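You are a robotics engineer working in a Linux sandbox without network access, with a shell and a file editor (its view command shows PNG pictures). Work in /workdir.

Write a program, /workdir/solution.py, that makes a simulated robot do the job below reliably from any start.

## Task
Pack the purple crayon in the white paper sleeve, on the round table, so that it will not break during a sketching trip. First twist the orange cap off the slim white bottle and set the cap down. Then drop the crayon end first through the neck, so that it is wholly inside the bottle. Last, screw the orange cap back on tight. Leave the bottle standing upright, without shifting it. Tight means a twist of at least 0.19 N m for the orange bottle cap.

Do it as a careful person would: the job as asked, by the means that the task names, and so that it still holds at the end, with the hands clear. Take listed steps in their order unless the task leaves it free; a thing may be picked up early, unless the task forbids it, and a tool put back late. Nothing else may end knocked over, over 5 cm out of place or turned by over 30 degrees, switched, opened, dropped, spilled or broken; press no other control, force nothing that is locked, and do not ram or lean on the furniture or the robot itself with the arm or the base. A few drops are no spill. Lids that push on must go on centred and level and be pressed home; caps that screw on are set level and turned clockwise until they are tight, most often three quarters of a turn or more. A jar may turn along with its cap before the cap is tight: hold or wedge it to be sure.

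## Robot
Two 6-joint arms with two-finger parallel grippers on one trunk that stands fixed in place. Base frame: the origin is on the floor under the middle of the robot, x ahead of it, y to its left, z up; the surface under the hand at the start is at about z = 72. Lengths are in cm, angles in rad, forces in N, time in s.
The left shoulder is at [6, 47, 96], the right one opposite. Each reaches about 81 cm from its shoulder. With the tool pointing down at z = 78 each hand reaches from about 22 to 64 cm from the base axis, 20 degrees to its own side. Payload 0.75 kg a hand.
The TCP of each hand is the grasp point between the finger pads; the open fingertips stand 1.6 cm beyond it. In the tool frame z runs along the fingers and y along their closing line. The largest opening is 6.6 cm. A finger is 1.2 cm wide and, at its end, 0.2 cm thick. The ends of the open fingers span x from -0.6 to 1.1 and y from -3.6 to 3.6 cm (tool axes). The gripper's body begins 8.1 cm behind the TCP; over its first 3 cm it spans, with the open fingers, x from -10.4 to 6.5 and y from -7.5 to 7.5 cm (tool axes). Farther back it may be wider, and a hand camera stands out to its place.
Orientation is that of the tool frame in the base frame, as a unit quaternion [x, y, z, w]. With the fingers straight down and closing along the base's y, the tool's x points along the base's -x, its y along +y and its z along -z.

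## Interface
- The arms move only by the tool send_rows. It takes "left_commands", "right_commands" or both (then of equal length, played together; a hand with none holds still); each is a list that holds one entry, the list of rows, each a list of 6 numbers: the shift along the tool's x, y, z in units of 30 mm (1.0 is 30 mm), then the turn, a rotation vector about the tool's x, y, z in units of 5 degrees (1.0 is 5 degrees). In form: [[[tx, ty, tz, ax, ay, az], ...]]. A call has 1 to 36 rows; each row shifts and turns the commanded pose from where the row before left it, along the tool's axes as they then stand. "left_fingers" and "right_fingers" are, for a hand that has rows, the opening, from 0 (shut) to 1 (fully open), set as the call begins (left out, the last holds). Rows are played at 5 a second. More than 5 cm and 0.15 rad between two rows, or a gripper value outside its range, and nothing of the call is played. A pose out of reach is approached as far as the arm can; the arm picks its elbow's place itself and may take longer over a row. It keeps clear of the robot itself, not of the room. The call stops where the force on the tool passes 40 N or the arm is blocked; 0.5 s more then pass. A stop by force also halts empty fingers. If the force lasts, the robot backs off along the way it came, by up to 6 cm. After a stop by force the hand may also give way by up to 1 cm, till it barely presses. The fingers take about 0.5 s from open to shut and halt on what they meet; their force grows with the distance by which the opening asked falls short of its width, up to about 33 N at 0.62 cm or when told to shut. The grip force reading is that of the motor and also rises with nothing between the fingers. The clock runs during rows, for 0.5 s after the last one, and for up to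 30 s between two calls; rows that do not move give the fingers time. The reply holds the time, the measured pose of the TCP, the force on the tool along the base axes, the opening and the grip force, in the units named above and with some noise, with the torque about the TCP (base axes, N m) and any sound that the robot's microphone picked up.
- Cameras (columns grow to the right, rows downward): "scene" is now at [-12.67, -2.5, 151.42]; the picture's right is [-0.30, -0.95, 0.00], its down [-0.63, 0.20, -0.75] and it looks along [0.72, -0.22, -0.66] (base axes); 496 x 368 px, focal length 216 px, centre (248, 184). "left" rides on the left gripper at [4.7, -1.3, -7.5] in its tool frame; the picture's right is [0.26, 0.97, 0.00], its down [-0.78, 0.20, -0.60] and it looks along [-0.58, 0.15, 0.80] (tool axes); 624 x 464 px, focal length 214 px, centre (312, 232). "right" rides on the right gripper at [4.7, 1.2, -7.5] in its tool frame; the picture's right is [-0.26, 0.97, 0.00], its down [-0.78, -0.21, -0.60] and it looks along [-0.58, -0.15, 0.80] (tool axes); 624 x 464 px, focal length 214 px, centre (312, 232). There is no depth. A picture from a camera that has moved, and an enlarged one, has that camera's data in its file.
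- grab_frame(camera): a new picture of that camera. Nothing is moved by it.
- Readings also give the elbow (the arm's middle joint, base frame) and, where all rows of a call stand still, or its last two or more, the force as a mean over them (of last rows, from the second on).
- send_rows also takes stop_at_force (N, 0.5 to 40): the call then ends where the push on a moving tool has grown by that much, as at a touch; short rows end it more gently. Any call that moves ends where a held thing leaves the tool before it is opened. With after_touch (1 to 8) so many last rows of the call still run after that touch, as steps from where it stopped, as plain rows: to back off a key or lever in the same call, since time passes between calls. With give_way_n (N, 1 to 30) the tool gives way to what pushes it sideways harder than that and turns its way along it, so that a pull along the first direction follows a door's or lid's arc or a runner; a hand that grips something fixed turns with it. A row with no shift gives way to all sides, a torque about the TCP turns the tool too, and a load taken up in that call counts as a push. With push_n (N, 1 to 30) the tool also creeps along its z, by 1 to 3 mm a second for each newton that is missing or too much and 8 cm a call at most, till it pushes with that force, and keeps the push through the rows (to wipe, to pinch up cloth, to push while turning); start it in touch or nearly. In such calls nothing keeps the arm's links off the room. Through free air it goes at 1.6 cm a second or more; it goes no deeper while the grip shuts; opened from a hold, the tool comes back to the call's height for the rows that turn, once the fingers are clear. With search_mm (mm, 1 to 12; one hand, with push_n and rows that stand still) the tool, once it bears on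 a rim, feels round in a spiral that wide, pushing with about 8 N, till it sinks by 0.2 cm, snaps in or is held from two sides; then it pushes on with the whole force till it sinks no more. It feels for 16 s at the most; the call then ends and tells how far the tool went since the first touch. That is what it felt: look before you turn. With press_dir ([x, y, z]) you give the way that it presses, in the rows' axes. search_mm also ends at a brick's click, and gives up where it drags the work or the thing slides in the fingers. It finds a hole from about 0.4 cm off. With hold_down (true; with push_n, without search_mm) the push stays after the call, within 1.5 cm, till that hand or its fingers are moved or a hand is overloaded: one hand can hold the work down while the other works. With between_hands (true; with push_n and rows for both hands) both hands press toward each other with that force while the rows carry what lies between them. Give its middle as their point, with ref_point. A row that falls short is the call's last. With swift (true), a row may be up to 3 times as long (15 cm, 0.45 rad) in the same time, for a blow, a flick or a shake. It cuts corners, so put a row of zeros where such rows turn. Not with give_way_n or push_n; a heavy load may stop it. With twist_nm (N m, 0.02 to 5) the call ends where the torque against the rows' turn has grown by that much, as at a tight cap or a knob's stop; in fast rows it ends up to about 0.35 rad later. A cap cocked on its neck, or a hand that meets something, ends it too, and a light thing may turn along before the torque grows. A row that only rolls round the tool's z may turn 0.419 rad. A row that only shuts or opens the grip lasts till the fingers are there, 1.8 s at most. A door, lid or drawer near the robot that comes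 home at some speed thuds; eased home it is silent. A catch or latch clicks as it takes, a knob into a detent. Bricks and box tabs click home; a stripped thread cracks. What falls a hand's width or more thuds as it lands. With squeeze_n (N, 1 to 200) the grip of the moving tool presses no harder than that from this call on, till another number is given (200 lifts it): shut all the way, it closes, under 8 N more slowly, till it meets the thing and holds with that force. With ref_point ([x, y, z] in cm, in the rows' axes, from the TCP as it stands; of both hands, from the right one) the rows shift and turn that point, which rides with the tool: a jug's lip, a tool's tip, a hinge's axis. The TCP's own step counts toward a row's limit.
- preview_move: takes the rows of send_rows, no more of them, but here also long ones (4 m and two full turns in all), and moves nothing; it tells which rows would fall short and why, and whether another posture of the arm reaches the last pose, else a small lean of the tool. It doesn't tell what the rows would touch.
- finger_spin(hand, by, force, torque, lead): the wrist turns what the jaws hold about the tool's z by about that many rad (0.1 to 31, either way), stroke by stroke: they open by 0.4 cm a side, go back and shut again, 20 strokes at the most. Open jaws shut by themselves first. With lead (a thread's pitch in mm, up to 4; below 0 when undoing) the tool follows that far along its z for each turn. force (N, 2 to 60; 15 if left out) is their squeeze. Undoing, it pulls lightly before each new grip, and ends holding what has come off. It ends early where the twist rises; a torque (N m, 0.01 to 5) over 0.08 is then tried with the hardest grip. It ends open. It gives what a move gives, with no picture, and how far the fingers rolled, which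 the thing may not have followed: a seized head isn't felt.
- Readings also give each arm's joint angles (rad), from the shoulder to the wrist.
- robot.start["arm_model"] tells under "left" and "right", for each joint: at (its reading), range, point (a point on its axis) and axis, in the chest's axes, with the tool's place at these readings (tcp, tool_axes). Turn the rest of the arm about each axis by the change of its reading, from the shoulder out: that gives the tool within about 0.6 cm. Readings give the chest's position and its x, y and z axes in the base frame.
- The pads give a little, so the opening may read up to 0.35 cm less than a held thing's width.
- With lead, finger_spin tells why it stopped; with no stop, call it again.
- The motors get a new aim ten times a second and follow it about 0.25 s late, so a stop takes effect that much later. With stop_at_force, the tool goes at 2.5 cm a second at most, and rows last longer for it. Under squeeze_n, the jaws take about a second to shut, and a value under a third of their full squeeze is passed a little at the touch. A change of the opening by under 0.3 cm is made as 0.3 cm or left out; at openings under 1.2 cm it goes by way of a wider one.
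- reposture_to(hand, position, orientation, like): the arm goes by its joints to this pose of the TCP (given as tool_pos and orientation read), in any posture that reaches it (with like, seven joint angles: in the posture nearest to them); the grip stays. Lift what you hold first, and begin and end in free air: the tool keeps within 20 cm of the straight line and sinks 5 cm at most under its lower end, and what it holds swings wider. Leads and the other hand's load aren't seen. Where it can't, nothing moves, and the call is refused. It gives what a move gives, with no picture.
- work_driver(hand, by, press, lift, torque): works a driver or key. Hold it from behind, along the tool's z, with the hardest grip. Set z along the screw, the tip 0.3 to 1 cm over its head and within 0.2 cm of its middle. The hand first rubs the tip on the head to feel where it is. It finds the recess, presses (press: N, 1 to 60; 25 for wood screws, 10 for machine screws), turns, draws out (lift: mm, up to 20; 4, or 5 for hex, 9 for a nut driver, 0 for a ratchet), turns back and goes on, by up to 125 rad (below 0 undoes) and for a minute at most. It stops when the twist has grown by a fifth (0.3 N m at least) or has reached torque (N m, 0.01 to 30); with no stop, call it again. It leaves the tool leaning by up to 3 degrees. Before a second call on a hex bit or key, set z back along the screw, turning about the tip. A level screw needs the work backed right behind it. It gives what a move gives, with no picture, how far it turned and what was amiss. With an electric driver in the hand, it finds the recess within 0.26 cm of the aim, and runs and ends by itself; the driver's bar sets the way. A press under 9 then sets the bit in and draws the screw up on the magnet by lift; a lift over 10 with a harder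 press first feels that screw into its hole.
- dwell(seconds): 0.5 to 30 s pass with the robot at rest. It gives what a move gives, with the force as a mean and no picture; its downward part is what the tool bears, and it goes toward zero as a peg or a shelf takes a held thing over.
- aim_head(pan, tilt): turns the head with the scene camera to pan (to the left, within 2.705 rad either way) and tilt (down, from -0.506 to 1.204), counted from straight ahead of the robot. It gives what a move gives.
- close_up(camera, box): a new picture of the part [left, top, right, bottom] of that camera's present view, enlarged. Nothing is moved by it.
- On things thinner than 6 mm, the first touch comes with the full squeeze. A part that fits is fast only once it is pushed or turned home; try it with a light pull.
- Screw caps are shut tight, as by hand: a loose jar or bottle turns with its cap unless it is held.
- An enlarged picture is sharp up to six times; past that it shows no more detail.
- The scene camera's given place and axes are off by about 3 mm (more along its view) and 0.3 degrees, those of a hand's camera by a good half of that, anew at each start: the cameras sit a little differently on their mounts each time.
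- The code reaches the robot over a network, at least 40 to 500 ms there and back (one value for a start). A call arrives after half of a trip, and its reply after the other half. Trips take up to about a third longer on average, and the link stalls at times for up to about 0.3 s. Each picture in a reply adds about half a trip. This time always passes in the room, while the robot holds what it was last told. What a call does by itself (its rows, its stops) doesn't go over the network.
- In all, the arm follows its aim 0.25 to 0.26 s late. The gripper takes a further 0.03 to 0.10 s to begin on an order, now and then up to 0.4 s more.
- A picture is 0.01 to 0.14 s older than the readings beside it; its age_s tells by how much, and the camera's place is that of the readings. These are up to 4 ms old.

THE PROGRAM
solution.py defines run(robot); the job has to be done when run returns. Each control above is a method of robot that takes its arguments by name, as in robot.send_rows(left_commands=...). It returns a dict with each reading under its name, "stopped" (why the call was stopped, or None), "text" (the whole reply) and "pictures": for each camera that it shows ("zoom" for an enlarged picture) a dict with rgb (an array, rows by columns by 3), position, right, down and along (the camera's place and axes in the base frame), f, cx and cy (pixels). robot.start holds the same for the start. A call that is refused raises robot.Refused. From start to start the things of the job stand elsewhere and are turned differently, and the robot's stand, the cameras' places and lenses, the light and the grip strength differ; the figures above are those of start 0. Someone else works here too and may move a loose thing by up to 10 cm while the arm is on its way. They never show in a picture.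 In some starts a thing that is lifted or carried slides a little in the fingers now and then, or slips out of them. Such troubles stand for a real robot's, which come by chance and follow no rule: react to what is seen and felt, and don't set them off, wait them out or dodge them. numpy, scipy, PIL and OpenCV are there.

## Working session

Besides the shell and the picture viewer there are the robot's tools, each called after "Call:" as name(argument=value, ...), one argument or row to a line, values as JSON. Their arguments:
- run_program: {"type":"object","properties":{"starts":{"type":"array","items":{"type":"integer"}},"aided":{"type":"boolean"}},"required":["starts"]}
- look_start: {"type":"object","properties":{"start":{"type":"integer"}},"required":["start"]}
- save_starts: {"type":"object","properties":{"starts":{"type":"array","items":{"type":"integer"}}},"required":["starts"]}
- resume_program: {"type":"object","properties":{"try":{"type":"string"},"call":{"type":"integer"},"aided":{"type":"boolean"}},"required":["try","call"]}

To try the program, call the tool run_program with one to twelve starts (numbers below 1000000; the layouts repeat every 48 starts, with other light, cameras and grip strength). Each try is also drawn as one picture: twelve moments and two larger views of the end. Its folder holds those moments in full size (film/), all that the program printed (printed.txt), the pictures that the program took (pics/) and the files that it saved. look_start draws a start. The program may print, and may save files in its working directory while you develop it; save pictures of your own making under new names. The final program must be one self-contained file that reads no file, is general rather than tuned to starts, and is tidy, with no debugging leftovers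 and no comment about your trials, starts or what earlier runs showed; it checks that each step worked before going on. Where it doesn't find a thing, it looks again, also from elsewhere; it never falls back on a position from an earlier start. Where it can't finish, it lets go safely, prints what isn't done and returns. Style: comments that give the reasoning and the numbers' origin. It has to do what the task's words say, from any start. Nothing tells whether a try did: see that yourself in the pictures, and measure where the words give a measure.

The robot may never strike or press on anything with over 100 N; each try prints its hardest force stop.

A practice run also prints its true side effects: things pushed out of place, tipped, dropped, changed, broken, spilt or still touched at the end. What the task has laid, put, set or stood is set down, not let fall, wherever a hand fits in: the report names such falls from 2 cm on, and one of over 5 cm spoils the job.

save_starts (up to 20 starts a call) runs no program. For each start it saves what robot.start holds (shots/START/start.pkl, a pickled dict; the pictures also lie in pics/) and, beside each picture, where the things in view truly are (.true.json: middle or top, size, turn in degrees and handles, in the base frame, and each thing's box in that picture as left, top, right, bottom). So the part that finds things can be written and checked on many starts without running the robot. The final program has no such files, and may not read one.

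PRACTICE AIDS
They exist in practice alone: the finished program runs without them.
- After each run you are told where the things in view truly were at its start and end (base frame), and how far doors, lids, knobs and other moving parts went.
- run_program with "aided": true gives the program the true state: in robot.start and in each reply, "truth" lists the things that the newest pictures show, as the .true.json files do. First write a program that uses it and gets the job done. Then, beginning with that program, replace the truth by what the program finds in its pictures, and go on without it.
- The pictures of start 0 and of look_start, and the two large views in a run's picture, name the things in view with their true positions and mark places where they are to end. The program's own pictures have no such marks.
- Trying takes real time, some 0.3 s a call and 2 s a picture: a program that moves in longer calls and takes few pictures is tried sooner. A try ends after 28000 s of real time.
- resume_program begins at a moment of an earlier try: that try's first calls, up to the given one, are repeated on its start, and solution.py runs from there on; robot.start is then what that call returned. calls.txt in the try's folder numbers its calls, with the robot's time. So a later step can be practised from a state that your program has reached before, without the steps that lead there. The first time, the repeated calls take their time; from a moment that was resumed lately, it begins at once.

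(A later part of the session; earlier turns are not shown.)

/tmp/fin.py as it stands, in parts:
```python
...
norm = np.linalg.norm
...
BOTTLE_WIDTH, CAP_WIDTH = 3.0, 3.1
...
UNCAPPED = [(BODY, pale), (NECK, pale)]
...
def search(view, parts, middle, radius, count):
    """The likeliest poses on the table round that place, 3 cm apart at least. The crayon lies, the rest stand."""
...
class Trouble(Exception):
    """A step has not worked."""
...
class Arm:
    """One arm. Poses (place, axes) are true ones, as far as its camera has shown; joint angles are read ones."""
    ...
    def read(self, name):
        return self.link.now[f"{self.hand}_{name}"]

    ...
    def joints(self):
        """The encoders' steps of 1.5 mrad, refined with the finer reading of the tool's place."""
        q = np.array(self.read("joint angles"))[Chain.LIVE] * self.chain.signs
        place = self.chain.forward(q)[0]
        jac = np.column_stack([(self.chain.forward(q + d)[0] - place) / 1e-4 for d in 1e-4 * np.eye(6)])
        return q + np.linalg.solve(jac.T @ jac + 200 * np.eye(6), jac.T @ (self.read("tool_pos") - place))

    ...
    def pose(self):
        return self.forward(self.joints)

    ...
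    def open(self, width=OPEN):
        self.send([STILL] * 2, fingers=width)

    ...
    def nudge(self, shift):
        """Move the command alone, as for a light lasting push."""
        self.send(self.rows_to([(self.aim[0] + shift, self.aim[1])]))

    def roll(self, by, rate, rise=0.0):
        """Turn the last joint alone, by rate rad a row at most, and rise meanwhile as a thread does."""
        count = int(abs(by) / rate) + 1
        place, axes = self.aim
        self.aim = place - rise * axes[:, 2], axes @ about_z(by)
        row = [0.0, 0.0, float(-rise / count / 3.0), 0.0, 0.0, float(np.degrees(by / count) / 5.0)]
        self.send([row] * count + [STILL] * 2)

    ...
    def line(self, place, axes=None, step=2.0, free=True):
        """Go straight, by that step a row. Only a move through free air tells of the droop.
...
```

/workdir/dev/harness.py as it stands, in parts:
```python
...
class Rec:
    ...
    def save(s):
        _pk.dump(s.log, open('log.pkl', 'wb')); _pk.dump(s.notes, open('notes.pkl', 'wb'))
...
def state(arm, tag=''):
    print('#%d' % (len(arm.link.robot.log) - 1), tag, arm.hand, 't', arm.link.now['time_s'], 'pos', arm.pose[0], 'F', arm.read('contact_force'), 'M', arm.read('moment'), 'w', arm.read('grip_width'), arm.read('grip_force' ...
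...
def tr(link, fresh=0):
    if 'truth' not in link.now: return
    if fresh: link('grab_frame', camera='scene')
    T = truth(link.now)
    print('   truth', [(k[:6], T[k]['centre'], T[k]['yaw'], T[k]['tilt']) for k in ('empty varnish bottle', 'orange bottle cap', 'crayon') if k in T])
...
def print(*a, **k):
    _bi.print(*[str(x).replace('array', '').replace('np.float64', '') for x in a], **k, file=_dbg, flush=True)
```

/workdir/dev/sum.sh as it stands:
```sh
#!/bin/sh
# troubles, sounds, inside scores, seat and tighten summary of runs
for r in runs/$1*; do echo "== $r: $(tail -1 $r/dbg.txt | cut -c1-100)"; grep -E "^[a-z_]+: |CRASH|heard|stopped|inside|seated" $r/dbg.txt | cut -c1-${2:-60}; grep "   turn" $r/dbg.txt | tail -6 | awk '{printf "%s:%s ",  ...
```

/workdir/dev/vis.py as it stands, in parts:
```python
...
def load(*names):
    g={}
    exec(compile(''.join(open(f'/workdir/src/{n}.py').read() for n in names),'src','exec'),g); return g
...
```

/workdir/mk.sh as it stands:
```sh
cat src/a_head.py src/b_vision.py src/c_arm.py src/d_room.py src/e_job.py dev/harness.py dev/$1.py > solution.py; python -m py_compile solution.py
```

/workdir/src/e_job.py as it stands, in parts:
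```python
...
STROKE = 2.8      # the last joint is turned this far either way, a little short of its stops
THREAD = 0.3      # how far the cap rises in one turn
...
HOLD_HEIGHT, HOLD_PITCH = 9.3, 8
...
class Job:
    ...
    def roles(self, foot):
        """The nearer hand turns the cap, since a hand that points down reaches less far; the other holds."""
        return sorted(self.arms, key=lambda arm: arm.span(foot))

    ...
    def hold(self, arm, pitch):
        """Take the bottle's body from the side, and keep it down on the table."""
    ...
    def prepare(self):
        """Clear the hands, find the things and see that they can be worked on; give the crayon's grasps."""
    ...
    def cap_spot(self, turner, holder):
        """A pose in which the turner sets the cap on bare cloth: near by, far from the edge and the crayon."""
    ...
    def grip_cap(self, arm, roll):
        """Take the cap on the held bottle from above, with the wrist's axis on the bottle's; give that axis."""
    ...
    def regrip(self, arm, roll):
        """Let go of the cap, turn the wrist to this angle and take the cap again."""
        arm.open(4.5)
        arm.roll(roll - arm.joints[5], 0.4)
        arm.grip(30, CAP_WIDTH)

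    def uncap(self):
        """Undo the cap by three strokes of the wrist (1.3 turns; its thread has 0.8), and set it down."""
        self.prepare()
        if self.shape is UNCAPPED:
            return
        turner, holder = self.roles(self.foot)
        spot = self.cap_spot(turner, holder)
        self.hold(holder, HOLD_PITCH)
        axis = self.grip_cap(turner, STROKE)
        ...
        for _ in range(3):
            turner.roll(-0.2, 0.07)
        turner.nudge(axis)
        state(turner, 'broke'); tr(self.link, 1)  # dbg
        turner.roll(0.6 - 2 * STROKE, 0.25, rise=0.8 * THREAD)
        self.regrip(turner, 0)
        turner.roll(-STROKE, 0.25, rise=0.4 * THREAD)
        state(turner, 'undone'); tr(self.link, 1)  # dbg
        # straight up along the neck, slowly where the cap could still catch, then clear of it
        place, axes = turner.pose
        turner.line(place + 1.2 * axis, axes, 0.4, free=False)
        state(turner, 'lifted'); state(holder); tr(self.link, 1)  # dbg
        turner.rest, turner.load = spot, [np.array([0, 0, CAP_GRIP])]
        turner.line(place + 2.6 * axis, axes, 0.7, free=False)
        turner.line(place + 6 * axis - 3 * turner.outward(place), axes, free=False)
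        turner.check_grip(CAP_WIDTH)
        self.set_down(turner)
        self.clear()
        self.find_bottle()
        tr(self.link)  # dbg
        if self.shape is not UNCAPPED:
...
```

```bash
cd /workdir; cat > dev/an52.py <<'EOF'
import pickle,glob,numpy as np,re
out=[]
for d in sorted(glob.glob('runs/03[1-9]*')+glob.glob('runs/04*')):
    try: log=pickle.load(open(d+'/log.pkl','rb'))
    except Exception: continue
    T=open(d+'/dbg.txt').read()
    m=re.search(r'#(\d+) undone (\w+)',T); n=re.search(r'#(\d+) lifted',T)
    if not m or not n: continue
    h='left' if m.group(2)=='right' else 'right'
    a,b=log[int(m.group(1))][3],log[int(n.group(1))][3]
    t=m.group(2)
    out.append('%.2f/%.2f'%(b[h+'_tool_pos'][2]-a[h+'_tool_pos'][2], b[t+'_tool_pos'][2]-a[t+'_tool_pos'][2]))
print(*out)
EOF
python dev/an52.py
python - <<'EOF'
p='/workdir/src/e_job.py'; s=open(p).read()
old=s[s.index('    def uncap(self):'):s.index('        # straight up along the neck, slowly')]
new='''    def loosen(self, arm, axis):
        """Break the tight cap loose. That takes nearly as much twist as the holder's grip bears.

        So it goes in short steps, with the bottle pressed on the table, till the twist has fallen
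        from about 0.4 N m to what friction alone reads.
        """
        arm.nudge(-axis)
        for step in range(8):
            arm.roll(-0.2, 0.07)
            loose = step >= 2 and arm.read("moment")[2] > -0.18
            if loose:
                break
        arm.nudge(axis)
        state(arm, 'broke'); tr(self.link, 1)  # dbg
        if not loose:
            raise Trouble("the bottle turns along with its cap")

    def uncap(self):
        """Undo the cap by some 1.3 turns of the wrist (its thread has 0.8), and set it down."""
        self.prepare()
        if self.shape is UNCAPPED:
            return
        turner, holder = self.roles(self.foot)
        spot = self.cap_spot(turner, holder)
        self.hold(holder, HOLD_PITCH)
        axis = self.grip_cap(turner, STROKE)
        self.loosen(turner, axis)
        turner.roll(-STROKE - turner.joints[5], 0.25, rise=0.8 * THREAD)
        self.regrip(turner, 0)
        turner.roll(-STROKE, 0.25, rise=0.4 * THREAD)
        state(turner, 'undone'); tr(self.link, 1)  # dbg
'''
s=s.replace(old,new)
s=s.replace('''        place, axes = turner.pose
        turner.line(place + 1.2 * axis, axes, 0.4, free=False)
        state(turner, 'lifted'); state(holder); tr(self.link, 1)  # dbg
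''','''        (place, axes), level = turner.pose, holder.pose[0][2]
        turner.line(place + 1.2 * axis, axes, 0.4, free=False)
        state(turner, 'lifted'); state(holder); tr(self.link, 1)  # dbg
        if holder.pose[0][2] > level + 0.15:
            raise Trouble("the bottle comes up with its cap")
''')
open(p,'w').write(s)
EOF
cat > dev/weak.py <<'EOF'
_grip = Arm.grip; _n = [0, 0]
def _mode(arm): return int(arm.link.robot.start['truth'][0]['centre'][0] > 43)
def _g(self, squeeze, width, spare=0.25):
    if width == BOTTLE_WIDTH and _n[0] == 0 and _mode(self):
        _n[0] = 1
        squeeze = 18
        print('WEAK', squeeze)
    return _grip(self, squeeze, width, spare)
Arm.grip = _g
_roll = Arm.roll
def _r(self, by, rate, rise=0.0):
    if not _mode(self) and by < -2 and rise and _n[1] < 2:
        _n[1] += 1; by, rise = by / 4, rise / 4; print('SHORT')
    _roll(self, by, rate, rise)
    if self.link.now['time_s'] < 200: state(self, 'roll'); tr(self.link, 1)
Arm.roll = _r
_run = run
def run(robot):
    robot=Rec(robot)
    try: _run(robot)
    finally: robot.save()
EOF
sh mk.sh weak; python -c "
import pickle
for r in ('043_start13','043_start17'): print(pickle.load(open('runs/%s/log.pkl'%r,'rb'))[0][3]['truth'][0])"
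```

```text
{'name': 'empty varnish bottle', 'centre': [41.5, -10.8, 79.5], 'size': [3.0, 3.0, 15.0], 'yaw': -142.0, 'tilt': 0, 'foot_top_z': [72.0, 87.0]}
{'name': 'empty varnish bottle', 'centre': [44.5, -10.5, 79.5], 'size': [3.0, 3.0, 15.0], 'yaw': -29.0, 'tilt': 0, 'foot_top_z': [72.0, 87.0]}Traceback (most recent call last):
  File "/workdir/dev/an52.py", line 12, in <module>
    out.append('%.2f/%.2f'%(b[h+'_tool_pos'][2]-a[h+'_tool_pos'][2], b[t+'_tool_pos'][2]-a[t+'_tool_pos'][2]))
                                                ~^^^^^^^^^^^^^^^
KeyError: 'left_tool_pos'
```

```bash
cd /workdir; cat > dev/an52.py <<'EOF'
import pickle,glob,numpy as np,re
out=[]
def last(log,i,key):
    while log[i][3].get(key) is None: i-=1
    return log[i][3][key]
for d in sorted(glob.glob('runs/03[1-9]*')+glob.glob('runs/04*')):
    try: log=pickle.load(open(d+'/log.pkl','rb'))
    except Exception: continue
    T=open(d+'/dbg.txt').read()
    m=re.search(r'#(\d+) undone (\w+)',T); n=re.search(r'#(\d+) lifted',T)
    if not m or not n: continue
    t=m.group(2); h='left' if t=='right' else 'right'
    a,b=int(m.group(1)),int(n.group(1))
    out.append('%.2f/%.2f'%tuple(last(log,b,x+'_tool_pos')[2]-last(log,a,x+'_tool_pos')[2] for x in (h,t)))
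print(*out)
EOF
python dev/an52.py
```

```text
0.00/1.01 0.00/0.56 0.00/0.91 0.00/1.06 0.00/0.90 0.00/0.75 0.00/1.05 -0.01/1.08 -0.02/0.88 -0.02/0.56 0.01/0.96 0.00/1.05 0.00/1.05 -0.02/1.48 0.00/1.30 -0.01/0.97 0.00/0.93 -0.01/0.81 0.00/1.08 0.00/0.89 0.00/0.98 0.00/0.75 -0.01/1.06 0.00/1.09 0.00/1.01 0.00/0.85 0.00/0.61 0.00/1.22 0.00/0.60 0.00/1.10 0.00/0.91 -0.01/0.78 0.00/0.92 0.00/1.03 0.00/0.78 0.00/1.02 0.00/0.94 0.00/0.94 0.00/0.68 0.00/1.06 -0.03/0.72 0.01/0.91 -0.02/1.15 0.00/1.20 -0.01/0.90 -0.01/0.87 0.00/0.52 0.00/0.92 0.00/0.63
```

Call:
run_program(
  starts=[13,17],
  aided=true,
)

```text
start 13: the program ran to its end; ended at 409 s after 256 calls; force stops 0; side effects: none; picture: runs/044_start13/film.png
truly, at the start (base frame, cm): empty varnish bottle middle [41.5, -10.8, 79.5], turned -142.0 degrees; crayon middle [48.8, 3.0, 72.4], turned -17.0 degrees; orange bottle cap middle [41.5, -10.8, 86.6], turned -142.0 degrees
truly, at the end (base frame, cm): empty varnish bottle middle [41.4, -11.2, 79.5], turned -126.0 degrees; crayon middle [41.7, -11.3, 77.0], turned -172.0 degrees; white bottle cap middle [33.5, -43.6, 73.1], turned -135.0 degrees; orange bottle cap middle [41.4, -11.2, 86.6], turned -135.0 degrees; water tub middle [43.3, -62.5, 78.2], turned -153.0 degrees

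start 17: the program ran to its end; ended at 297 s after 211 calls; force stops 0; side effects: none; picture: runs/044_start17/film.png
truly, at the start (base frame, cm): empty varnish bottle middle [44.5, -10.5, 79.5], turned -29.0 degrees; crayon middle [32.9, -6.2, 72.4], turned -58.0 degrees; orange bottle cap middle [44.5, -10.5, 86.6], turned -29.0 degrees; narrow white paintbrush middle [58.6, 7.6, 79.2], turned -157.0 degrees; wide orange flat paintbrush middle [61.9, 14.6, 83.9], turned -107.0 degrees; white bottle cap middle [26.4, -43.6, 73.1], turned -135.0 degrees; black round paintbrush middle [63.5, 4.9, 84.4], turned -153.0 degrees; capped round paintbrush middle [64.9, 6.4, 85.7], turned -147.0 degrees; dark flat paintbrush middle [63.4, 13.2, 83.5], turned -115.0 degrees; wide white paintbrush middle [61.6, 7.6, 79.3], turned -138.0 degrees; fine round paintbrush middle [63.8, 6.0, 83.2], turned -130.0 degrees; small dark flat paintbrush middle [62.9, 12.4, 81.7], turned -114.0 degrees; medium flat paintbrush middle [63.7, 11.4, 82.1], turned -99.0 degrees; brown round paintbrush middle [64.2, 6.4, 82.8], turned -130.0 degrees; orange round paintbrush middle [65.0, 8.5, 84.0], turned -142.0 degrees; red brush pot middle [59.7, 9.0, 77.0], turned -135.0 degrees
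truly, at the end (base frame, cm): empty varnish bottle middle [44.7, -10.5, 79.5], turned 26.0 degrees; crayon middle [44.4, -10.3, 77.0], turned -51.0 degrees; white bottle cap middle [26.4, -43.6, 73.1], turned -135.0 degrees; water tub middle [36.2, -62.5, 78.2], turned -153.0 degrees; orange bottle cap middle [44.7, -10.5, 86.6], turned -172.0 degrees; paint tube middle [51.1, -52.1, 72.7], turned 130.0 degrees
truly, parts that move: charcoal box tray slides from 0 (shut) to 82 (open) mm: 0 at the start, 0 to 0 on the way, 0 at the end
```

```bash
cd /workdir; for r in 044_start13 044_start17; do echo == $r; grep -v "sight\|travel\|locate\|settle" runs/$r/dbg.txt | sed -E "s/\('crayon.*//; s/ q \[.*, ([-0-9.]+)\]/ q6 \1/" | cut -c1-170 | awk '/== done take/{exit} {print}' | grep -A1 -E "broke|undone|lifted|^uncap|WEAK|SHORT|heard" | head -40; done; sh dev/sum.sh 044 70
```

```text
== 044_start13
#63 broke right t 93.1 pos [ 41.42 -10.69  87.2 ] F [-12.9, -8.8, 0.8] M [0.26, -0.52, -0.09] w 2.94 33.3 q6 2.21
   truth [('empty ', [41.3, -10.6, 79.6], -129.0, 1), ('orange', [41.3, -10.6, 86.7], -108.0, 1), 
SHORT
#65 roll right t 96.2 pos [ 41.43 -10.72  87.32] F [-4.8, -3.3, 0.4] M [0.01, -0.13, -0.06] w 2.94 33.1 q6 0.948
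--
SHORT
#71 roll right t 104.9 pos [ 41.52 -10.63  87.48] F [3.5, 5.1, 2.0] M [-0.32, 0.23, -0.04] w 2.95 32.9 q6 -0.695
--
#72 undone right t 104.9 pos [ 41.52 -10.63  87.48] F [3.5, 5.1, 2.0] M [-0.32, 0.23, -0.04] w 2.95 32.9 q6 -0.695
   truth [('empty ', [41.3, -10.6, 79.6], -129.0, 1), ('orange', [41.4, -10.7, 86.8], 5.0, 1), 
#74 lifted right t 108.4 pos [ 41.43 -10.76  87.97] F [-2.2, -1.2, -5.5] M [-0.08, -0.32, -0.08] w 2.95 32.9 q6 -0.691
#74  left t 108.4 pos [ 41.52 -11.18  81.84] F [-1.2, 2.1, 3.2] M [0.01, 0.17, -0.04] w 2.56 28.6 q6 0.031
--
uncap: the bottle comes up with its cap
#92 hold left t 140.3 pos [ 41.32 -10.81  81.53] F [-3.6, 5.3, 4.7] M [0.34, 0.27, 0.11] w 2.7 33.2 q6 0.026
--
#108 broke right t 162.9 pos [ 41.29 -10.88  87.62] F [-6.7, -5.9, 0.0] M [0.4, -0.32, -0.04] w 2.96 33.1 q6 2.204
   truth [('empty ', [41.2, -10.9, 79.5], -125.0, 1), ('orange', [41.1, -10.9, 86.8], 43.0, 1), 
--
#117 undone right t 180.4 pos [ 41.3  -10.89  87.93] F [1.7, 2.8, -0.7] M [0.07, -0.13, -0.03] w 2.92 32.8 q6 -2.803
   truth [('empty ', [41.3, -10.9, 79.5], -125.0, 1), ('orange', [41.2, -10.8, 86.9], 130.0, 1), 
#119 lifted right t 183.9 pos [ 41.18 -10.99  88.8 ] F [4.7, 5.0, -0.6] M [-0.24, 0.14, 0.03] w 2.92 32.1 q6 -2.801
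#119  left t 183.9 pos [ 41.35 -10.88  81.47] F [-0.1, 0.4, 1.1] M [0.06, 0.01, -0.04] w 2.69 33.2 q6 0.026
== 044_start17
WEAK 18
#46 hold left t 59.2 pos [ 45.07 -10.73  81.58] F [-4.4, 9.3, 5.5] M [0.37, 0.15, 0.02] w 2.64 15.7 q6 -0.01
--
#71 broke right t 88.4 pos [ 45.09 -10.1   87.59] F [-20.7, -15.7, -2.2] M [0.53, -0.33, -0.08] w 2.98 32.4 q6 1.208
   truth [('empty ', [44.3, -10.3, 79.7], 28.0, 0), ('orange', [44.3, -10.2, 86.8], 62.0, 1), 
--
#80 undone right t 103.6 pos [ 45.2  -10.16  87.94] F [-13.7, -11.1, -4.7] M [0.27, -0.34, 0.01] w 2.96 33.0 q6 -2.8
   truth [('empty ', [44.4, -10.2, 79.5], 28.0, 1), ('orange', [44.5, -10.2, 87.0], 92.0, 2), 
#82 lifted right t 106.3 pos [ 45.25 -10.18  88.78] F [5.3, 5.0, 0.4] M [-0.28, 0.14, -0.04] w 2.96 33.4 q6 -2.8
#82  left t 106.3 pos [ 45.14 -10.86  81.56] F [0.1, -0.3, 1.8] M [0.02, 0.08, 0.07] w 2.54 15.9 q6 -0.019
== runs/044_start13: Done.
uncap: the bottle comes up with its cap
pack: the crayon is not where it was
  #183 send_rows None ['heard: thud']
    inside [0.88 1.   1.   0.94 0.96]
#223 seated 13.47 right t 352.0 pos [ 41.63 -11.23  87.61] F [1.3, 1.1
3.60:0.06 3.90:0.06 4.20:0.08 4.50:0.25 4.58:0.37 4.66:0.43 
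== runs/044_start17: Done.
  #138 send_rows None ['heard: thud']
    inside [0.75 0.98 1.   0.96 0.92]
#177 seated 13.69 right t 245.7 pos [45.12 -9.83 87.78] F [-4.8, -5.8,
3.90:0.07 4.20:0.09 4.50:0.30 4.58:0.34 4.66:0.29 4.74:0.45 
```

```bash
cd /workdir; cat > dev/an53.py <<'EOF'
import glob,re,numpy as np
rows=[]
for d in sorted(glob.glob('runs/03[1-9]*')+glob.glob('runs/04[0-2]*')):
    L=open(d+'/dbg.txt').read().split('\n'); out=[]; foot=None
    for i,l in enumerate(L[:-2]):
        m=re.match(r'\s+locate 2 \(\(\[(.*?)\]',l)
        if m: foot=np.array([float(x) for x in m.group(1).split(',')])
        m=re.match(r'#\d+ (hold|cap|broke|undone|) (left|right) t \S+ pos \[(.*?)\] .* w (\S+) (\S+)',l)
        if m:
            t=re.search(r"'empty ', \[(.*?)\], (.*?), (\d+)",L[i+1])
            if t: out.append((m.group(1),m.group(2),np.array(m.group(3).split(),float),float(m.group(4)),float(m.group(5)),np.array(t.group(1).split(','),float),float(t.group(2)),foot))
    j=[i for i,o in enumerate(out) if o[0]=='cap']
    if j and len(out)>j[0]+3:
        h,a,b,c,e=out[j[0]-1:j[0]+4]; w=lambda x:(x+180)%360-180
        sh=np.array([6,47 if h[1]=='left' else -47]); o=h[2][:2]-sh; span=np.linalg.norm(o); o/=span
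        rows.append((h[3],d[5:],span,h[4],(h[7]-h[2])[:2]@o,(h[5]-h[2])[:2]@o,(c[5]-h[5])[:2]@o,w(b[6]-a[6]),w(c[6]-b[6]),e[3]))
print('w0 run span grip off_scene off_true moved slip1 slip2 w_end')
for r in sorted(rows): print('%.2f %-13s %.1f %.0f %5.2f %5.2f %5.2f %3.0f %3.0f %.2f'%r)
EOF
python dev/an53.py
```

```text
w0 run span grip off_scene off_true moved slip1 slip2 w_end
2.54 031_start20   73.2 33 -0.22 -0.18  0.00   3   0 2.54
2.58 031_start10   70.6 33 -0.12 -0.88  0.13   0   0 2.57
2.58 042_start52   74.5 33 -0.16 -0.17  0.00   1   0 2.58
2.61 033_start31   68.5 33 -0.03  0.75 -0.02   3   1 2.58
2.61 037_start28   72.9 33 -0.18 -0.57  0.09   0   0 2.61
2.61 037_start31   68.5 33 -0.06  0.71  0.06   4   0 2.58
2.61 041_start28   72.9 33 -0.13 -0.48  0.09   0   0 2.61
2.62 033_start28   72.8 33 -0.07 -0.50  0.10   0   0 2.61
2.62 033_start49   71.2 33 -0.11  0.01  0.18   0   0 2.62
2.62 033_start51   73.5 33 -0.12 -0.47  0.02   0  -1 2.62
2.62 037_start50   73.4 33 -0.11 -0.09 -0.09   7   0 2.59
2.62 041_start11   63.0 33 -0.01 -0.06  0.16   0   0 2.60
2.62 042_start48   67.2 33 -0.06 -0.71  0.00   0   0 2.62
2.63 032_start24   73.0 33 -0.09 -0.32  0.04   4   0 2.57
2.63 033_start33   67.4 30 -0.10 -0.49  0.00   0   0 2.63
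2.63 037_start0    72.8 33 -0.16  0.23  0.00   0   0 2.62
2.64 031_start17   69.7 33 -0.05 -0.44  0.08   0   0 2.63
2.64 031_start19   70.0 33 -0.11 -0.01  0.00   1   0 2.64
2.64 036_start1    70.7 30 -0.00  0.35  0.13   0   0 2.63
2.64 037_start59   63.4 33 -0.11 -0.27 -0.08   6   0 2.60
2.65 041_start9    71.6 33 -0.03 -0.78  0.00   3   0 2.61
2.67 037_start53   62.1 33 -0.02  0.20  0.04   1  -1 2.65
2.67 037_start55   63.2 32 -0.03 -0.12  0.14   1   0 2.64
2.68 031_start24   73.1 33 -0.08 -0.19 -0.18   9   0 2.57
2.69 033_start32   66.4 33 -0.01  0.24  0.14   1   0 2.69
2.69 033_start54   66.9 33  0.02  0.36  0.19   0   0 2.69
2.69 039_start54   66.5 32  0.06  0.43  0.14   0   0 2.69
2.69 040_start61   67.5 33 -0.02  0.26  0.14   1   0 2.67
2.70 031_start13   68.0 33 -0.05 -0.04 -0.28  15  -1 2.56
2.70 032_start23   72.7 33 -0.04  0.32 -0.06   7   0 2.62
2.70 033_start27   73.4 33 -0.15  0.34 -0.05   3  -1 2.69
2.70 038_start53   62.1 33 -0.01  0.25 -0.09   7   0 2.60
2.71 031_start23   72.9 33 -0.10  0.32 -0.08   7   0 2.61
2.72 039_start61   67.5 33 -0.02  0.35  0.02   0   0 2.70
2.73 031_start25   73.1 31 -0.13 -0.05 -0.27  12   0 2.61
2.73 031_start26   73.3 33 -0.11  0.39  0.09   0   0 2.73
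2.73 031_start8    72.9 33 -0.02  0.20 -0.02   7   0 2.64
2.73 035_start29   69.9 29 -0.01  1.02 -0.22   9   0 2.60
2.73 040_start123  73.3 33 -0.27 -0.07 -1.16   4  36 2.47
2.73 041_start5    61.8 28  0.02  0.50  0.14   0   0 2.70
2.74 033_start29   69.9 29  0.06  1.00 -0.04   8   0 2.63
2.74 037_start57   70.5 33 -0.02  0.46  0.09   0   0 2.74
2.75 035_start27   73.4 33 -0.13  0.41 -0.08   7   0 2.69
2.75 036_start75   73.3 28 -0.21  0.08 -0.12   5   0 2.68
2.76 038_start123  73.1 33 -0.04 -0.01  0.00   5   0 2.69
2.76 039_start123  73.3 33 -0.08  0.01 -0.14   7   0 2.67
2.76 041_start1    70.7 29 -0.01  0.61 -0.49  20  -1 2.56
2.83 033_start30   72.4 33 -0.03 -0.18  0.00   0  -1 2.83
```

```bash
cd /workdir; cp -r src old/src_0620; sh mk.sh full
```

```text
(no output)
```

Call:
run_program(
  starts=[96,97,98,99,100,101,102,103,104,105],
  aided=true,
)

```text
start 96: the program ran to its end; ended at 331 s after 233 calls; force stops 0; side effects: none; picture: runs/045_start96/film.png
truly, at the start (base frame, cm): empty varnish bottle middle [54.2, -12.2, 79.5], turned -52.0 degrees; crayon middle [39.4, 1.5, 72.4], turned 23.0 degrees; orange bottle cap middle [54.2, -12.2, 86.6], turned -52.0 degrees; white bottle cap middle [30.0, -40.0, 73.1], turned -135.0 degrees; narrow white paintbrush middle [62.2, 11.1, 79.2], turned -157.0 degrees; black round paintbrush middle [67.0, 8.5, 84.4], turned -153.0 degrees; capped round paintbrush middle [68.4, 10.0, 85.7], turned -147.0 degrees; wide white paintbrush middle [65.2, 11.2, 79.3], turned -138.0 degrees
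truly, at the end (base frame, cm): empty varnish bottle middle [54.4, -12.1, 79.5], turned -37.0 degrees; crayon middle [54.4, -12.3, 77.0], turned 63.0 degrees; white bottle cap middle [30.0, -40.0, 73.1], turned -135.0 degrees; water tub middle [39.8, -59.0, 78.2], turned -153.0 degrees; orange bottle cap middle [54.4, -12.1, 86.6], turned 168.0 degrees; paint tube middle [54.6, -48.5, 72.7], turned 130.0 degrees
truly, parts that move: charcoal box tray slides from 0 (shut) to 82 (open) mm: 0 at the start, 0 to 0 on the way, 0 at the end

start 97: the program ran to its end; ended at 199 s after 181 calls; force stops 0; side effects: none; picture: runs/045_start97/film.png
truly, at the start (base frame, cm): empty varnish bottle middle [38.5, -16.3, 79.5], turned 172.0 degrees; crayon middle [53.0, -12.5, 72.4], turned -70.0 degrees; orange bottle cap middle [38.5, -16.3, 86.6], turned 172.0 degrees
truly, at the end (base frame, cm): empty varnish bottle middle [38.5, -16.3, 79.5], turned 177.0 degrees; crayon middle [43.3, -13.3, 72.4], turned -71.0 degrees; white bottle cap middle [33.5, -43.6, 73.1], turned -135.0 degrees; orange bottle cap middle [46.4, -29.2, 73.2], turned -89.0 degrees; water tub middle [43.3, -62.5, 78.2], turned -153.0 degrees

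start 98: the program ran to its end; ended at 352 s after 232 calls; force stops 0; side effects: none; picture: runs/045_start98/film.png
truly, at the start (base frame, cm): empty varnish bottle middle [41.4, -22.6, 79.5], turned 176.0 degrees; crayon middle [36.6, 10.5, 72.4], turned 81.0 degrees; orange bottle cap middle [41.4, -22.6, 86.6], turned 176.0 degrees; white bottle cap middle [30.0, -40.0, 73.1], turned -135.0 degrees; narrow white paintbrush middle [62.2, 11.1, 79.2], turned -157.0 degrees; black round paintbrush middle [67.0, 8.5, 84.4], turned -153.0 degrees
truly, at the end (base frame, cm): empty varnish bottle middle [41.6, -22.7, 79.5], turned 176.0 degrees; crayon middle [41.9, -22.6, 77.0], turned -155.0 degrees; orange bottle cap middle [41.6, -22.7, 86.6], turned 31.0 degrees; white bottle cap middle [30.0, -40.0, 73.1], turned -135.0 degrees; water tub middle [39.7, -59.0, 78.2], turned -153.0 degrees; paint tube middle [54.6, -48.5, 72.7], turned 130.0 degrees
truly, parts that move: charcoal box tray slides from 0 (shut) to 82 (open) mm: 0 at the start, 0 to 0 on the way, 0 at the end

start 99: the program ran to its end; ended at 352 s after 253 calls; force stops 0; side effects: none; picture: runs/045_start99/film.png
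truly, at the start (base frame, cm): empty varnish bottle middle [58.6, -25.4, 79.5], turned -101.0 degrees; crayon middle [49.1, 6.8, 72.4], turned -151.0 degrees; orange bottle cap middle [58.6, -25.4, 86.6], turned -101.0 degrees; white bottle cap middle [33.5, -43.6, 73.1], turned -135.0 degrees
truly, at the end (base frame, cm): empty varnish bottle middle [58.9, -25.4, 79.5], turned -108.0 degrees; crayon middle [59.0, -25.4, 77.0], turned 157.0 degrees; white bottle cap middle [33.5, -43.6, 73.1], turned -135.0 degrees; water tub middle [43.3, -62.5, 78.2], turned -153.0 degrees; orange bottle cap middle [58.9, -25.4, 86.6], turned 113.0 degrees
truly, parts that move: charcoal box tray slides from 0 (shut) to 82 (open) mm: 0 at the start, 0 to 0 on the way, 0 at the end

start 100: the program ran to its end; ended at 278 s after 192 calls; force stops 0; side effects: none; picture: runs/045_start100/film.png
truly, at the start (base frame, cm): empty varnish bottle middle [38.8, -19.6, 79.5], turned 82.0 degrees; crayon middle [40.7, 4.8, 72.4], turned -97.0 degrees; orange bottle cap middle [38.8, -19.6, 86.6], turned 82.0 degrees; narrow white paintbrush middle [62.2, 4.0, 79.2], turned -157.0 degrees; white bottle cap middle [30.0, -47.1, 73.1], turned -135.0 degrees; wide orange flat paintbrush middle [65.4, 11.1, 83.9], turned -107.0 degrees; black round paintbrush middle [67.0, 1.4, 84.4], turned -153.0 degrees; capped round paintbrush middle [68.4, 2.9, 85.7], turned -147.0 degrees; wide white paintbrush middle [65.2, 4.1, 79.3], turned -138.0 degrees; dark flat paintbrush middle [66.9, 9.7, 83.5], turned -115.0 degrees; fine round paintbrush middle [67.3, 2.5, 83.2], turned -130.0 degrees; small dark flat paintbrush middle [66.5, 8.9, 81.7], turned -114.0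 degrees; brown round paintbrush middle [67.7, 2.9, 82.8], turned -130.0 degrees; medium flat paintbrush middle [67.2, 7.9, 82.1], turned -99.0 degrees
truly, at the end (base frame, cm): empty varnish bottle middle [38.4, -19.5, 79.5], turned 90.0 degrees; crayon middle [38.4, -19.6, 77.0], turned 69.0 degrees; orange bottle cap middle [38.4, -19.5, 86.6], turned -62.0 degrees; white bottle cap middle [30.0, -47.1, 73.1], turned -135.0 degrees; water tub middle [39.7, -66.0, 78.2], turned -153.0 degrees

start 101: the program ran to its end; ended at 259 s after 198 calls; force stops 0; side effects: none; picture: runs/045_start101/film.png
truly, at the start (base frame, cm): empty varnish bottle middle [36.3, -7.4, 79.5], turned 33.0 degrees; crayon middle [49.4, 8.6, 72.4], turned -103.0 degrees; orange bottle cap middle [36.3, -7.4, 86.6], turned 33.0 degrees; narrow white paintbrush middle [62.2, 11.1, 79.2], turned -157.0 degrees; wide orange flat paintbrush middle [65.4, 18.1, 83.9], turned -107.0 degrees; white bottle cap middle [30.0, -40.0, 73.1], turned -135.0 degrees; black round paintbrush middle [67.0, 8.5, 84.4], turned -153.0 degrees; dark flat paintbrush middle [66.9, 16.8, 83.5], turned -115.0 degrees; capped round paintbrush middle [68.4, 10.0, 85.7], turned -147.0 degrees; wide white paintbrush middle [65.2, 11.2, 79.3], turned -138.0 degrees; small dark flat paintbrush middle [66.5, 16.0, 81.7], turned -114.0 degrees; fine round paintbrush middle [67.3, 9.6, 83.2], turned -130.0 degrees; medium flat paintbrush middle [67.2, 14.9, 82.1], turned -99.0 degrees; brown round paintbrush middle [67.7, 9.9, 82.8], turned -130.0 degrees; orange round paintbrush middle [68.5, 12.0, 84.0], turned -142.0 degrees; red brush pot middle [63.2, 12.6, 77.0], turned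 -135.0 degrees
truly, at the end (base frame, cm): empty varnish bottle middle [36.5, -7.8, 79.5], turned 27.0 degrees; crayon middle [36.4, -7.9, 77.0], turned -74.0 degrees; white bottle cap middle [30.0, -40.0, 73.1], turned -135.0 degrees; water tub middle [39.7, -59.0, 78.2], turned -153.0 degrees; orange bottle cap middle [36.5, -7.8, 86.6], turned -113.0 degrees; paint tube middle [54.6, -48.5, 72.7], turned 130.0 degrees

start 102: the program ran to its end; ended at 336 s after 253 calls; force stops 1, the hardest at 40 N; side effects: none; picture: runs/045_start102/film.png
truly, at the start (base frame, cm): empty varnish bottle middle [55.2, -7.2, 79.5], turned 153.0 degrees; crayon middle [52.0, -0.9, 72.4], turned 68.0 degrees; orange bottle cap middle [55.2, -7.2, 86.6], turned 153.0 degrees; white bottle cap middle [30.0, -40.0, 73.1], turned -135.0 degrees; narrow white paintbrush middle [62.2, 11.1, 79.2], turned -157.0 degrees; wide orange flat paintbrush middle [65.4, 18.1, 83.9], turned -107.0 degrees
truly, at the end (base frame, cm): empty varnish bottle middle [55.4, -7.3, 79.5], turned 157.0 degrees; crayon middle [55.5, -7.3, 77.0], turned 155.0 degrees; white bottle cap middle [30.0, -40.0, 73.1], turned -135.0 degrees; water tub middle [39.7, -59.0, 78.2], turned -153.0 degrees

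start 103: the program ran to its end; ended at 359 s after 241 calls; force stops 0; side effects: none; picture: runs/045_start103/film.png
truly, at the start (base frame, cm): empty varnish bottle middle [53.1, -13.8, 79.5], turned -75.0 degrees; crayon middle [42.0, -12.4, 72.4], turned -130.0 degrees; orange bottle cap middle [53.1, -13.8, 86.6], turned -75.0 degrees; narrow white paintbrush middle [58.6, 7.6, 79.2], turned -157.0 degrees; wide orange flat paintbrush middle [61.9, 14.6, 83.9], turned -107.0 degrees; black round paintbrush middle [63.5, 4.9, 84.4], turned -153.0 degrees; capped round paintbrush middle [64.9, 6.4, 85.7], turned -147.0 degrees; wide white paintbrush middle [61.6, 7.6, 79.3], turned -138.0 degrees; fine round paintbrush middle [63.8, 6.0, 83.2], turned -130.0 degrees; dark flat paintbrush middle [63.4, 13.2, 83.5], turned -115.0 degrees; brown round paintbrush middle [64.2, 6.4, 82.8], turned -130.0 degrees; small dark flat paintbrush middle [62.9, 12.4, 81.7], turned -114.0 degrees; medium flat paintbrush middle [63.7, 11.4, 82.1], turned -99.0 degrees; orange round paintbrush middle [65.0, 8.5, 84.0], turned -142.0 degrees; red brush pot middle [59.7, 9.0, 77.0], turned -135.0 degrees; white bottle cap middle [26.4, -43.6, 73.1], turned -135.0 degrees
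truly, at the end (base frame, cm): empty varnish bottle middle [53.2, -13.6, 79.5], turned -79.0 degrees; crayon middle [53.1, -13.5, 77.0], turned -175.0 degrees; white bottle cap middle [26.4, -43.6, 73.1], turned -135.0 degrees; water tub middle [36.2, -62.5, 78.2], turned -153.0 degrees; orange bottle cap middle [53.2, -13.6, 86.6], turned 139.0 degrees; paint tube middle [51.1, -52.1, 72.7], turned 130.0 degrees
truly, parts that move: charcoal box tray slides from 0 (shut) to 82 (open) mm: 0 at the start, 0 to 0 on the way, 0 at the end

start 104: the program ran to its end; ended at 350 s after 236 calls; force stops 0; side effects: none; picture: runs/045_start104/film.png
truly, at the start (base frame, cm): empty varnish bottle middle [53.5, -15.4, 79.5], turned 75.0 degrees; crayon middle [45.2, 15.3, 72.4], turned -115.0 degrees; orange bottle cap middle [53.5, -15.4, 86.6], turned 75.0 degrees; narrow white paintbrush middle [62.2, 11.1, 79.2], turned -157.0 degrees; white bottle cap middle [30.0, -40.0, 73.1], turned -135.0 degrees; black round paintbrush middle [67.0, 8.5, 84.4], turned -153.0 degrees; wide orange flat paintbrush middle [65.4, 18.1, 83.9], turned -107.0 degrees; capped round paintbrush middle [68.4, 10.0, 85.7], turned -147.0 degrees; wide white paintbrush middle [65.2, 11.2, 79.3], turned -138.0 degrees
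truly, at the end (base frame, cm): empty varnish bottle middle [53.6, -15.3, 79.5], turned 86.0 degrees; crayon middle [53.6, -15.4, 77.0], turned 51.0 degrees; white bottle cap middle [30.0, -40.0, 73.1], turned -135.0 degrees; water tub middle [39.7, -59.0, 78.2], turned -153.0 degrees; orange bottle cap middle [53.6, -15.3, 86.6], turned -82.0 degrees; paint tube middle [54.6, -48.5, 72.7], turned 130.0 degrees
truly, parts that move: charcoal box tray slides from 0 (shut) to 82 (open) mm: 0 at the start, 0 to 0 on the way, 0 at the end

start 105: the program ran to its end; ended at 260 s after 192 calls; force stops 0; side effects: none; picture: runs/045_start105/film.png
truly, at the start (base frame, cm): empty varnish bottle middle [39.0, -15.7, 79.5], turned 86.0 degrees; crayon middle [31.5, 7.2, 72.4], turned -150.0 degrees; orange bottle cap middle [39.0, -15.7, 86.6], turned 86.0 degrees; white bottle cap middle [30.0, -40.0, 73.1], turned -135.0 degrees; water tub middle [39.7, -59.0, 78.2], turned -153.0 degrees; paint tube middle [54.6, -48.5, 72.7], turned 130.0 degrees; tube cap middle [58.2, -45.5, 73.1], turned 130.0 degrees; paint tube middle [56.2, -50.3, 72.7], turned 130.0 degrees; tube cap middle [59.8, -47.3, 73.1], turned 130.0 degrees; paint tube middle [57.8, -52.0, 72.7], turned 130.0 degrees; tube cap middle [61.4, -49.0, 73.1], turned 130.0 degrees; paint tube middle [65.2, -38.9, 72.7], turned 131.0 degrees; paint tube middle [59.1, -54.0, 72.7], turned 130.0 degrees; tube cap middle [62.7, -51.0, 73.1], turned 130.0 degrees; paint tube middle [66.6, -40.8, 72.7], turned 131.0 degrees; tube cap middle [68.8, -35.8, 73.1], turned 131.0 degrees
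truly, at the end (base frame, cm): empty varnish bottle middle [39.1, -15.5, 79.5], turned 80.0 degrees; crayon middle [39.0, -15.4, 76.9], turned 37.0 degrees; white bottle cap middle [30.0, -40.0, 73.1], turned -135.0 degrees; orange bottle cap middle [39.1, -15.5, 86.6], turned -66.0 degrees; water tub middle [39.7, -59.0, 78.2], turned -153.0 degrees
```

```bash
cd /workdir; sh dev/sum.sh 045 110 | grep -v "heard: thud"; grep -v "sight\|settle" runs/045_start97/dbg.txt | awk '/== done take/{p=1} p' | cut -c1-200 | head -70
```

```text
== runs/045_start100: Done.
    inside [1.   0.96 0.92 0.92 0.92]
#160 seated 13.59 right t 228.3 pos [ 38.01 -19.1   87.68] F [-0.6, -0.4, 4.4] M [-0.19, 0.22, -0.04] w 2.93 3
3.60:0.11 3.90:0.08 4.20:0.09 4.50:0.34 4.58:0.33 4.66:0.41 
== runs/045_start101: Done.
    inside [0.92 1.   1.   1.   0.81]
#164 seated 13.50 right t 210.2 pos [37.13 -7.56 87.62] F [6.1, 6.7, 3.8] M [-0.37, 0.31, 0.02] w 2.94 33.3 q 
3.90:0.04 4.20:0.07 4.50:0.17 4.58:0.27 4.66:0.32 4.74:0.39 
== runs/045_start102: Done.
  #94 send_rows stopped in row 5 (right hand): the force on the tool passed its limit at 40 N (the readings ar
uncap: the right arm was stopped: stopped in row 5 (right hand): the force on the tool passed its limit at 40 
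    inside [0.88 1.   1.   0.98 0.92]
#194 seated 13.52 right t 251.0 pos [ 40.61 -11.96  87.84] F [0.5, 0.1, 2.0] M [0.03, 0.2, 0.02] w 2.92 32.8 q
3.38:0.07 3.68:0.04 3.98:0.00 4.28:0.03 4.58:0.32 4.66:0.44 
== runs/045_start103: Done.
    inside [0.92 0.94 0.98 0.94 0.79]
#180 seated 13.52 right t 263.6 pos [ 49.81 -10.76  87.85] F [17.2, 14.2, 5.6] M [-0.13, 0.27, 0.02] w 2.93 32
3.60:0.07 3.90:0.09 4.20:0.05 4.50:0.27 4.58:0.35 4.66:0.44 
== runs/045_start104: Done.
    inside [1.   1.   0.88 0.96 0.96]
#180 seated 13.51 right t 260.8 pos [ 49.21 -11.96  87.22] F [-20.5, -15.9, -5.1] M [0.42, -0.24, -0.04] w 2.9
3.60:0.05 3.90:0.11 4.20:0.02 4.50:0.09 4.80:0.33 4.88:0.38 
== runs/045_start105: Done.
    inside [0.98 0.94 0.92 0.85 0.9 ]
#159 seated 13.58 right t 211.4 pos [ 39.42 -15.    87.72] F [-3.4, -3.1, 0.6] M [-0.16, 0.13, -0.02] w 2.93 3
3.68:0.11 3.98:0.02 4.28:0.12 4.58:0.19 4.66:0.36 4.74:0.41 
== runs/045_start96: Done.
    inside [1.   1.   0.96 0.9  0.94]
#180 seated 13.59 right t 251.0 pos [ 48.56 -11.98  87.7 ] F [-0.7, -0.8, 2.3] M [0.25, -0.13, -0.05] w 2.91 3
3.90:0.05 4.20:0.03 4.50:0.27 4.58:0.32 4.66:0.37 4.74:0.39 
== runs/045_start97: Not done: drop the crayon in; screw the cap on tight
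pack: the crayon is not where it was
pack: the crayon is not where it was
pack: the right arm has no free way
pack: the right arm has no free way
pack: the right arm has no free way

== runs/045_start98: Done.
    inside [0.67 0.77 0.92 0.92 0.85]
#179 seated 13.49 right t 265.8 pos [ 39.93 -17.64  87.71] F [4.3, 2.8, 1.4] M [0.12, 0.24, 0.01] w 2.92 33.2 
3.60:0.11 3.90:0.06 4.20:0.08 4.50:0.25 4.58:0.34 4.66:0.39 
== runs/045_start99: Done.
pack: the crayon is not where it was
    inside [0.94 1.   1.   1.   0.88]
#193 seated 13.48 right t 261.9 pos [ 48.75 -11.99  87.62] F [3.2, 3.4, 2.1] M [0.02, 0.44, -0.07] w 2.96 32.4
3.90:0.07 4.20:0.02 4.50:0.21 4.58:0.27 4.66:0.33 4.74:0.41 
== done take the cap off and set it down
    locate 2 (([ 38.93, -16.63,  72.  ]), ([0., 1.]))
    locate 2 (([ 38.93, -16.63,  72.  ]), ([1. , 0.7]))
    locate 3 (([51.69, -8.24, 72.42]), ([0.6 , 1.  , 0.86]))
    locate 2 (([ 36.92, -24.24,  72.  ]), ([0.32, 0.02]))
    locate 2 (([ 38.93, -16.63,  72.  ]), ([1.  , 0.84]))
    locate 1 (([ 46.77, -29.32,  72.  ]), ([1.]))
    locate 3 (([51.69, -8.25, 72.42]), ([0.6 , 0.97, 0.83]))
grasp right 0.4583333333333333 22 -1 6.473907172327123
  travel right [0.51 0.93 0.93 0.36 1.2  1.6 ] stops 2 1.6 [4. 4. 4. 4. 4.]
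    locate 3 (([51.75, -8.88, 72.32]), ([0.95, 1.  , 0.92]))
    locate 3 None
pack: the crayon is not where it was
  travel right [ 0.5  -0.55  2.17 -0.04  1.47  0.03] stops 2 1.6 [4. 4. 4. 4. 4.]
    locate 2 (([ 36.9 , -24.24,  72.  ]), ([0.32, 0.02]))
    locate 2 (([ 38.94, -16.63,  72.  ]), ([1.  , 0.59]))
    locate 3 (([ 44.76, -16.43,  72.42]), ([0.46, 1.  , 0.83]))
    locate 2 (([ 36.9 , -24.23,  72.  ]), ([0.29, 0.02]))
    locate 2 (([ 38.94, -16.63,  72.  ]), ([1.  , 0.89]))
    locate 1 (([ 46.77, -29.34,  72.  ]), ([1.]))
    locate 3 (([ 44.76, -16.43,  72.42]), ([0.42, 1.  , 0.83]))
grasp right 1.5583333333333331 22 -1 2.440887810922984
  travel right [ 0.95  0.89  1.02 -0.36  1.4  -0.9 ] stops 3 0.6 [4.  2.3 4.  4.  4. ]
    locate 3 (([42.05, -9.46, 72.32]), ([1.  , 0.97, 0.73]))
pack: the crayon is not where it was
  travel right [ 0.5  -0.55  2.17 -0.04  1.47  0.03] stops 2 1.2 [4.  2.6 4.  4.  4. ]
    locate 2 (([ 36.92, -24.26,  72.  ]), ([0.32, 0.02]))
    locate 2 (([ 38.94, -16.63,  72.  ]), ([1.  , 0.73]))
    locate 3 (([42.16, -9.18, 72.42]), ([0.3, 1. , 0.8]))
    locate 3 (([42.1 , -9.01, 72.42]), ([0.5 , 1.  , 0.62]))
    locate 2 (([ 38.94, -16.63,  72.  ]), ([0., 1.]))
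    locate 2 (([ 38.94, -16.63,  72.  ]), ([1. , 0.8]))
    locate 1 (([ 46.77, -29.34,  72.  ]), ([1.]))
    locate 3 (([ 44.76, -16.45,  72.42]), ([0.33, 1.  , 0.8 ]))
    locate 3 (([ 44.76, -16.46,  72.42]), ([0.27, 1.  , 0.8 ]))
    locate 3 (([ 44.76, -16.45,  72.42]), ([0.27, 1.  , 0.8 ]))
    locate 3 (([74.37,  4.73, 72.42]), ([0.62, 0.48, 0.4 ]))
    locate 3 (([42.17, -9.21, 72.42]), ([0.4 , 1.  , 0.83]))
  travel right [ 0.78  0.26  2.75 -0.04 -1.05  0.03] stops 3 1.4 [4. 4. 4. 4. 4.]
    locate 2 (([ 38.93, -16.63,  72.  ]), ([0., 1.]))
    locate 2 (([ 38.94, -16.63,  72.  ]), ([1.  , 0.89]))
#131 hold right t 145.5 pos [ 39.14 -16.45  81.63] F [-4.9, -5.6, 10.7] M [-0.32, 0.33, 0.04] w 2.7 33.4 q [0.777, 0.501, 0.0, 2.433, -0.049, -0.997, 0.031]
   truth [('empty ', [38.5, -16.4, 79.5], 177.0, 1), ('orange', [46.4, -29.2, 73.2], -89.0, 0), ('crayon', [43.3, -13.3, 72.4], -71.0, 48)]
    sink [0.23 0.24 0.36] [-0.4, -1.7, 1.5]
    sink [0.29 0.26 0.74] [-4.1, -3.2, 2.1]
    locate 2 (([ 37.19, -18.47,  72.  ]), ([0.75, 0.64]))
#137 carried right t 153.2 pos [ 37.42 -18.18  81.58] F [-4.1, -3.2, 2.1] M [0.13, -0.14, 0.02] w 2.68 32.9 q [0.773, 0.504, 0.0, 2.522, -0.049, -1.117, 0.028]
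   truth [('empty ', [36.8, -18.2, 79.5], 178.0, 1), ('orange', [46.4, -29.2, 73.2], -89.0, 0), ('crayon', [43.3, -13.3, 72.4], -71.0, 48)]
  travel right [ 0.5  -0.55  2.17 -0.04  1.47  0.03] stops 3 1.2 [4.  3.1 4.  4.  4. ]
    locate 2 (([ 36.88, -24.21,  72.  ]), ([0.3 , 0.02]))
    locate 2 (([ 37.19, -18.46,  72.  ]), ([1. , 0.7]))
    locate 1 (([ 46.77, -29.34,  72.  ]), ([1.]))
    locate 3 (([42.09, -8.98, 72.42]), ([1.  , 0.97, 0.43]))
grasp right 0.375 30 1 3.3874745256981136
pack: the right arm has no free way
    locate 2 (([ 37.19, -18.46,  72.  ]), ([0., 1.]))
    locate 2 (([ 37.19, -18.47,  72.  ]), ([1. , 0.8]))
    locate 3 (([42.16, -9.17, 72.42]), ([0.8, 1. , 0.8]))
    locate 2 (([ 37.19, -18.46,  72.  ]), ([0., 1.]))
    locate 2 (([ 37.19, -18.47,  72.  ]), ([1.  , 0.89]))
    locate 1 (([ 46.77, -29.34,  72.  ]), ([1.]))
    locate 3 (([42.18, -9.2 , 72.42]), ([0.7 , 1.  , 0.67]))
grasp right 0.975 30 1 3.2065631008452176
pack: the right arm has no free way
    locate 2 (([ 37.19, -18.46,  72.  ]), ([0., 1.]))
    locate 2 (([ 37.19, -18.46,  72.  ]), ([1.  , 0.84]))
    locate 3 (([42.17, -9.2 , 72.42]), ([1.  , 1.  , 0.86]))
    locate 2 (([ 37.19, -18.46,  72.  ]), ([0., 1.]))
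    locate 2 (([ 37.19, -18.46,  72.  ]), ([1.  , 0.67]))
    locate 1 (([ 46.77, -29.34,  72.  ]), ([1.]))
```

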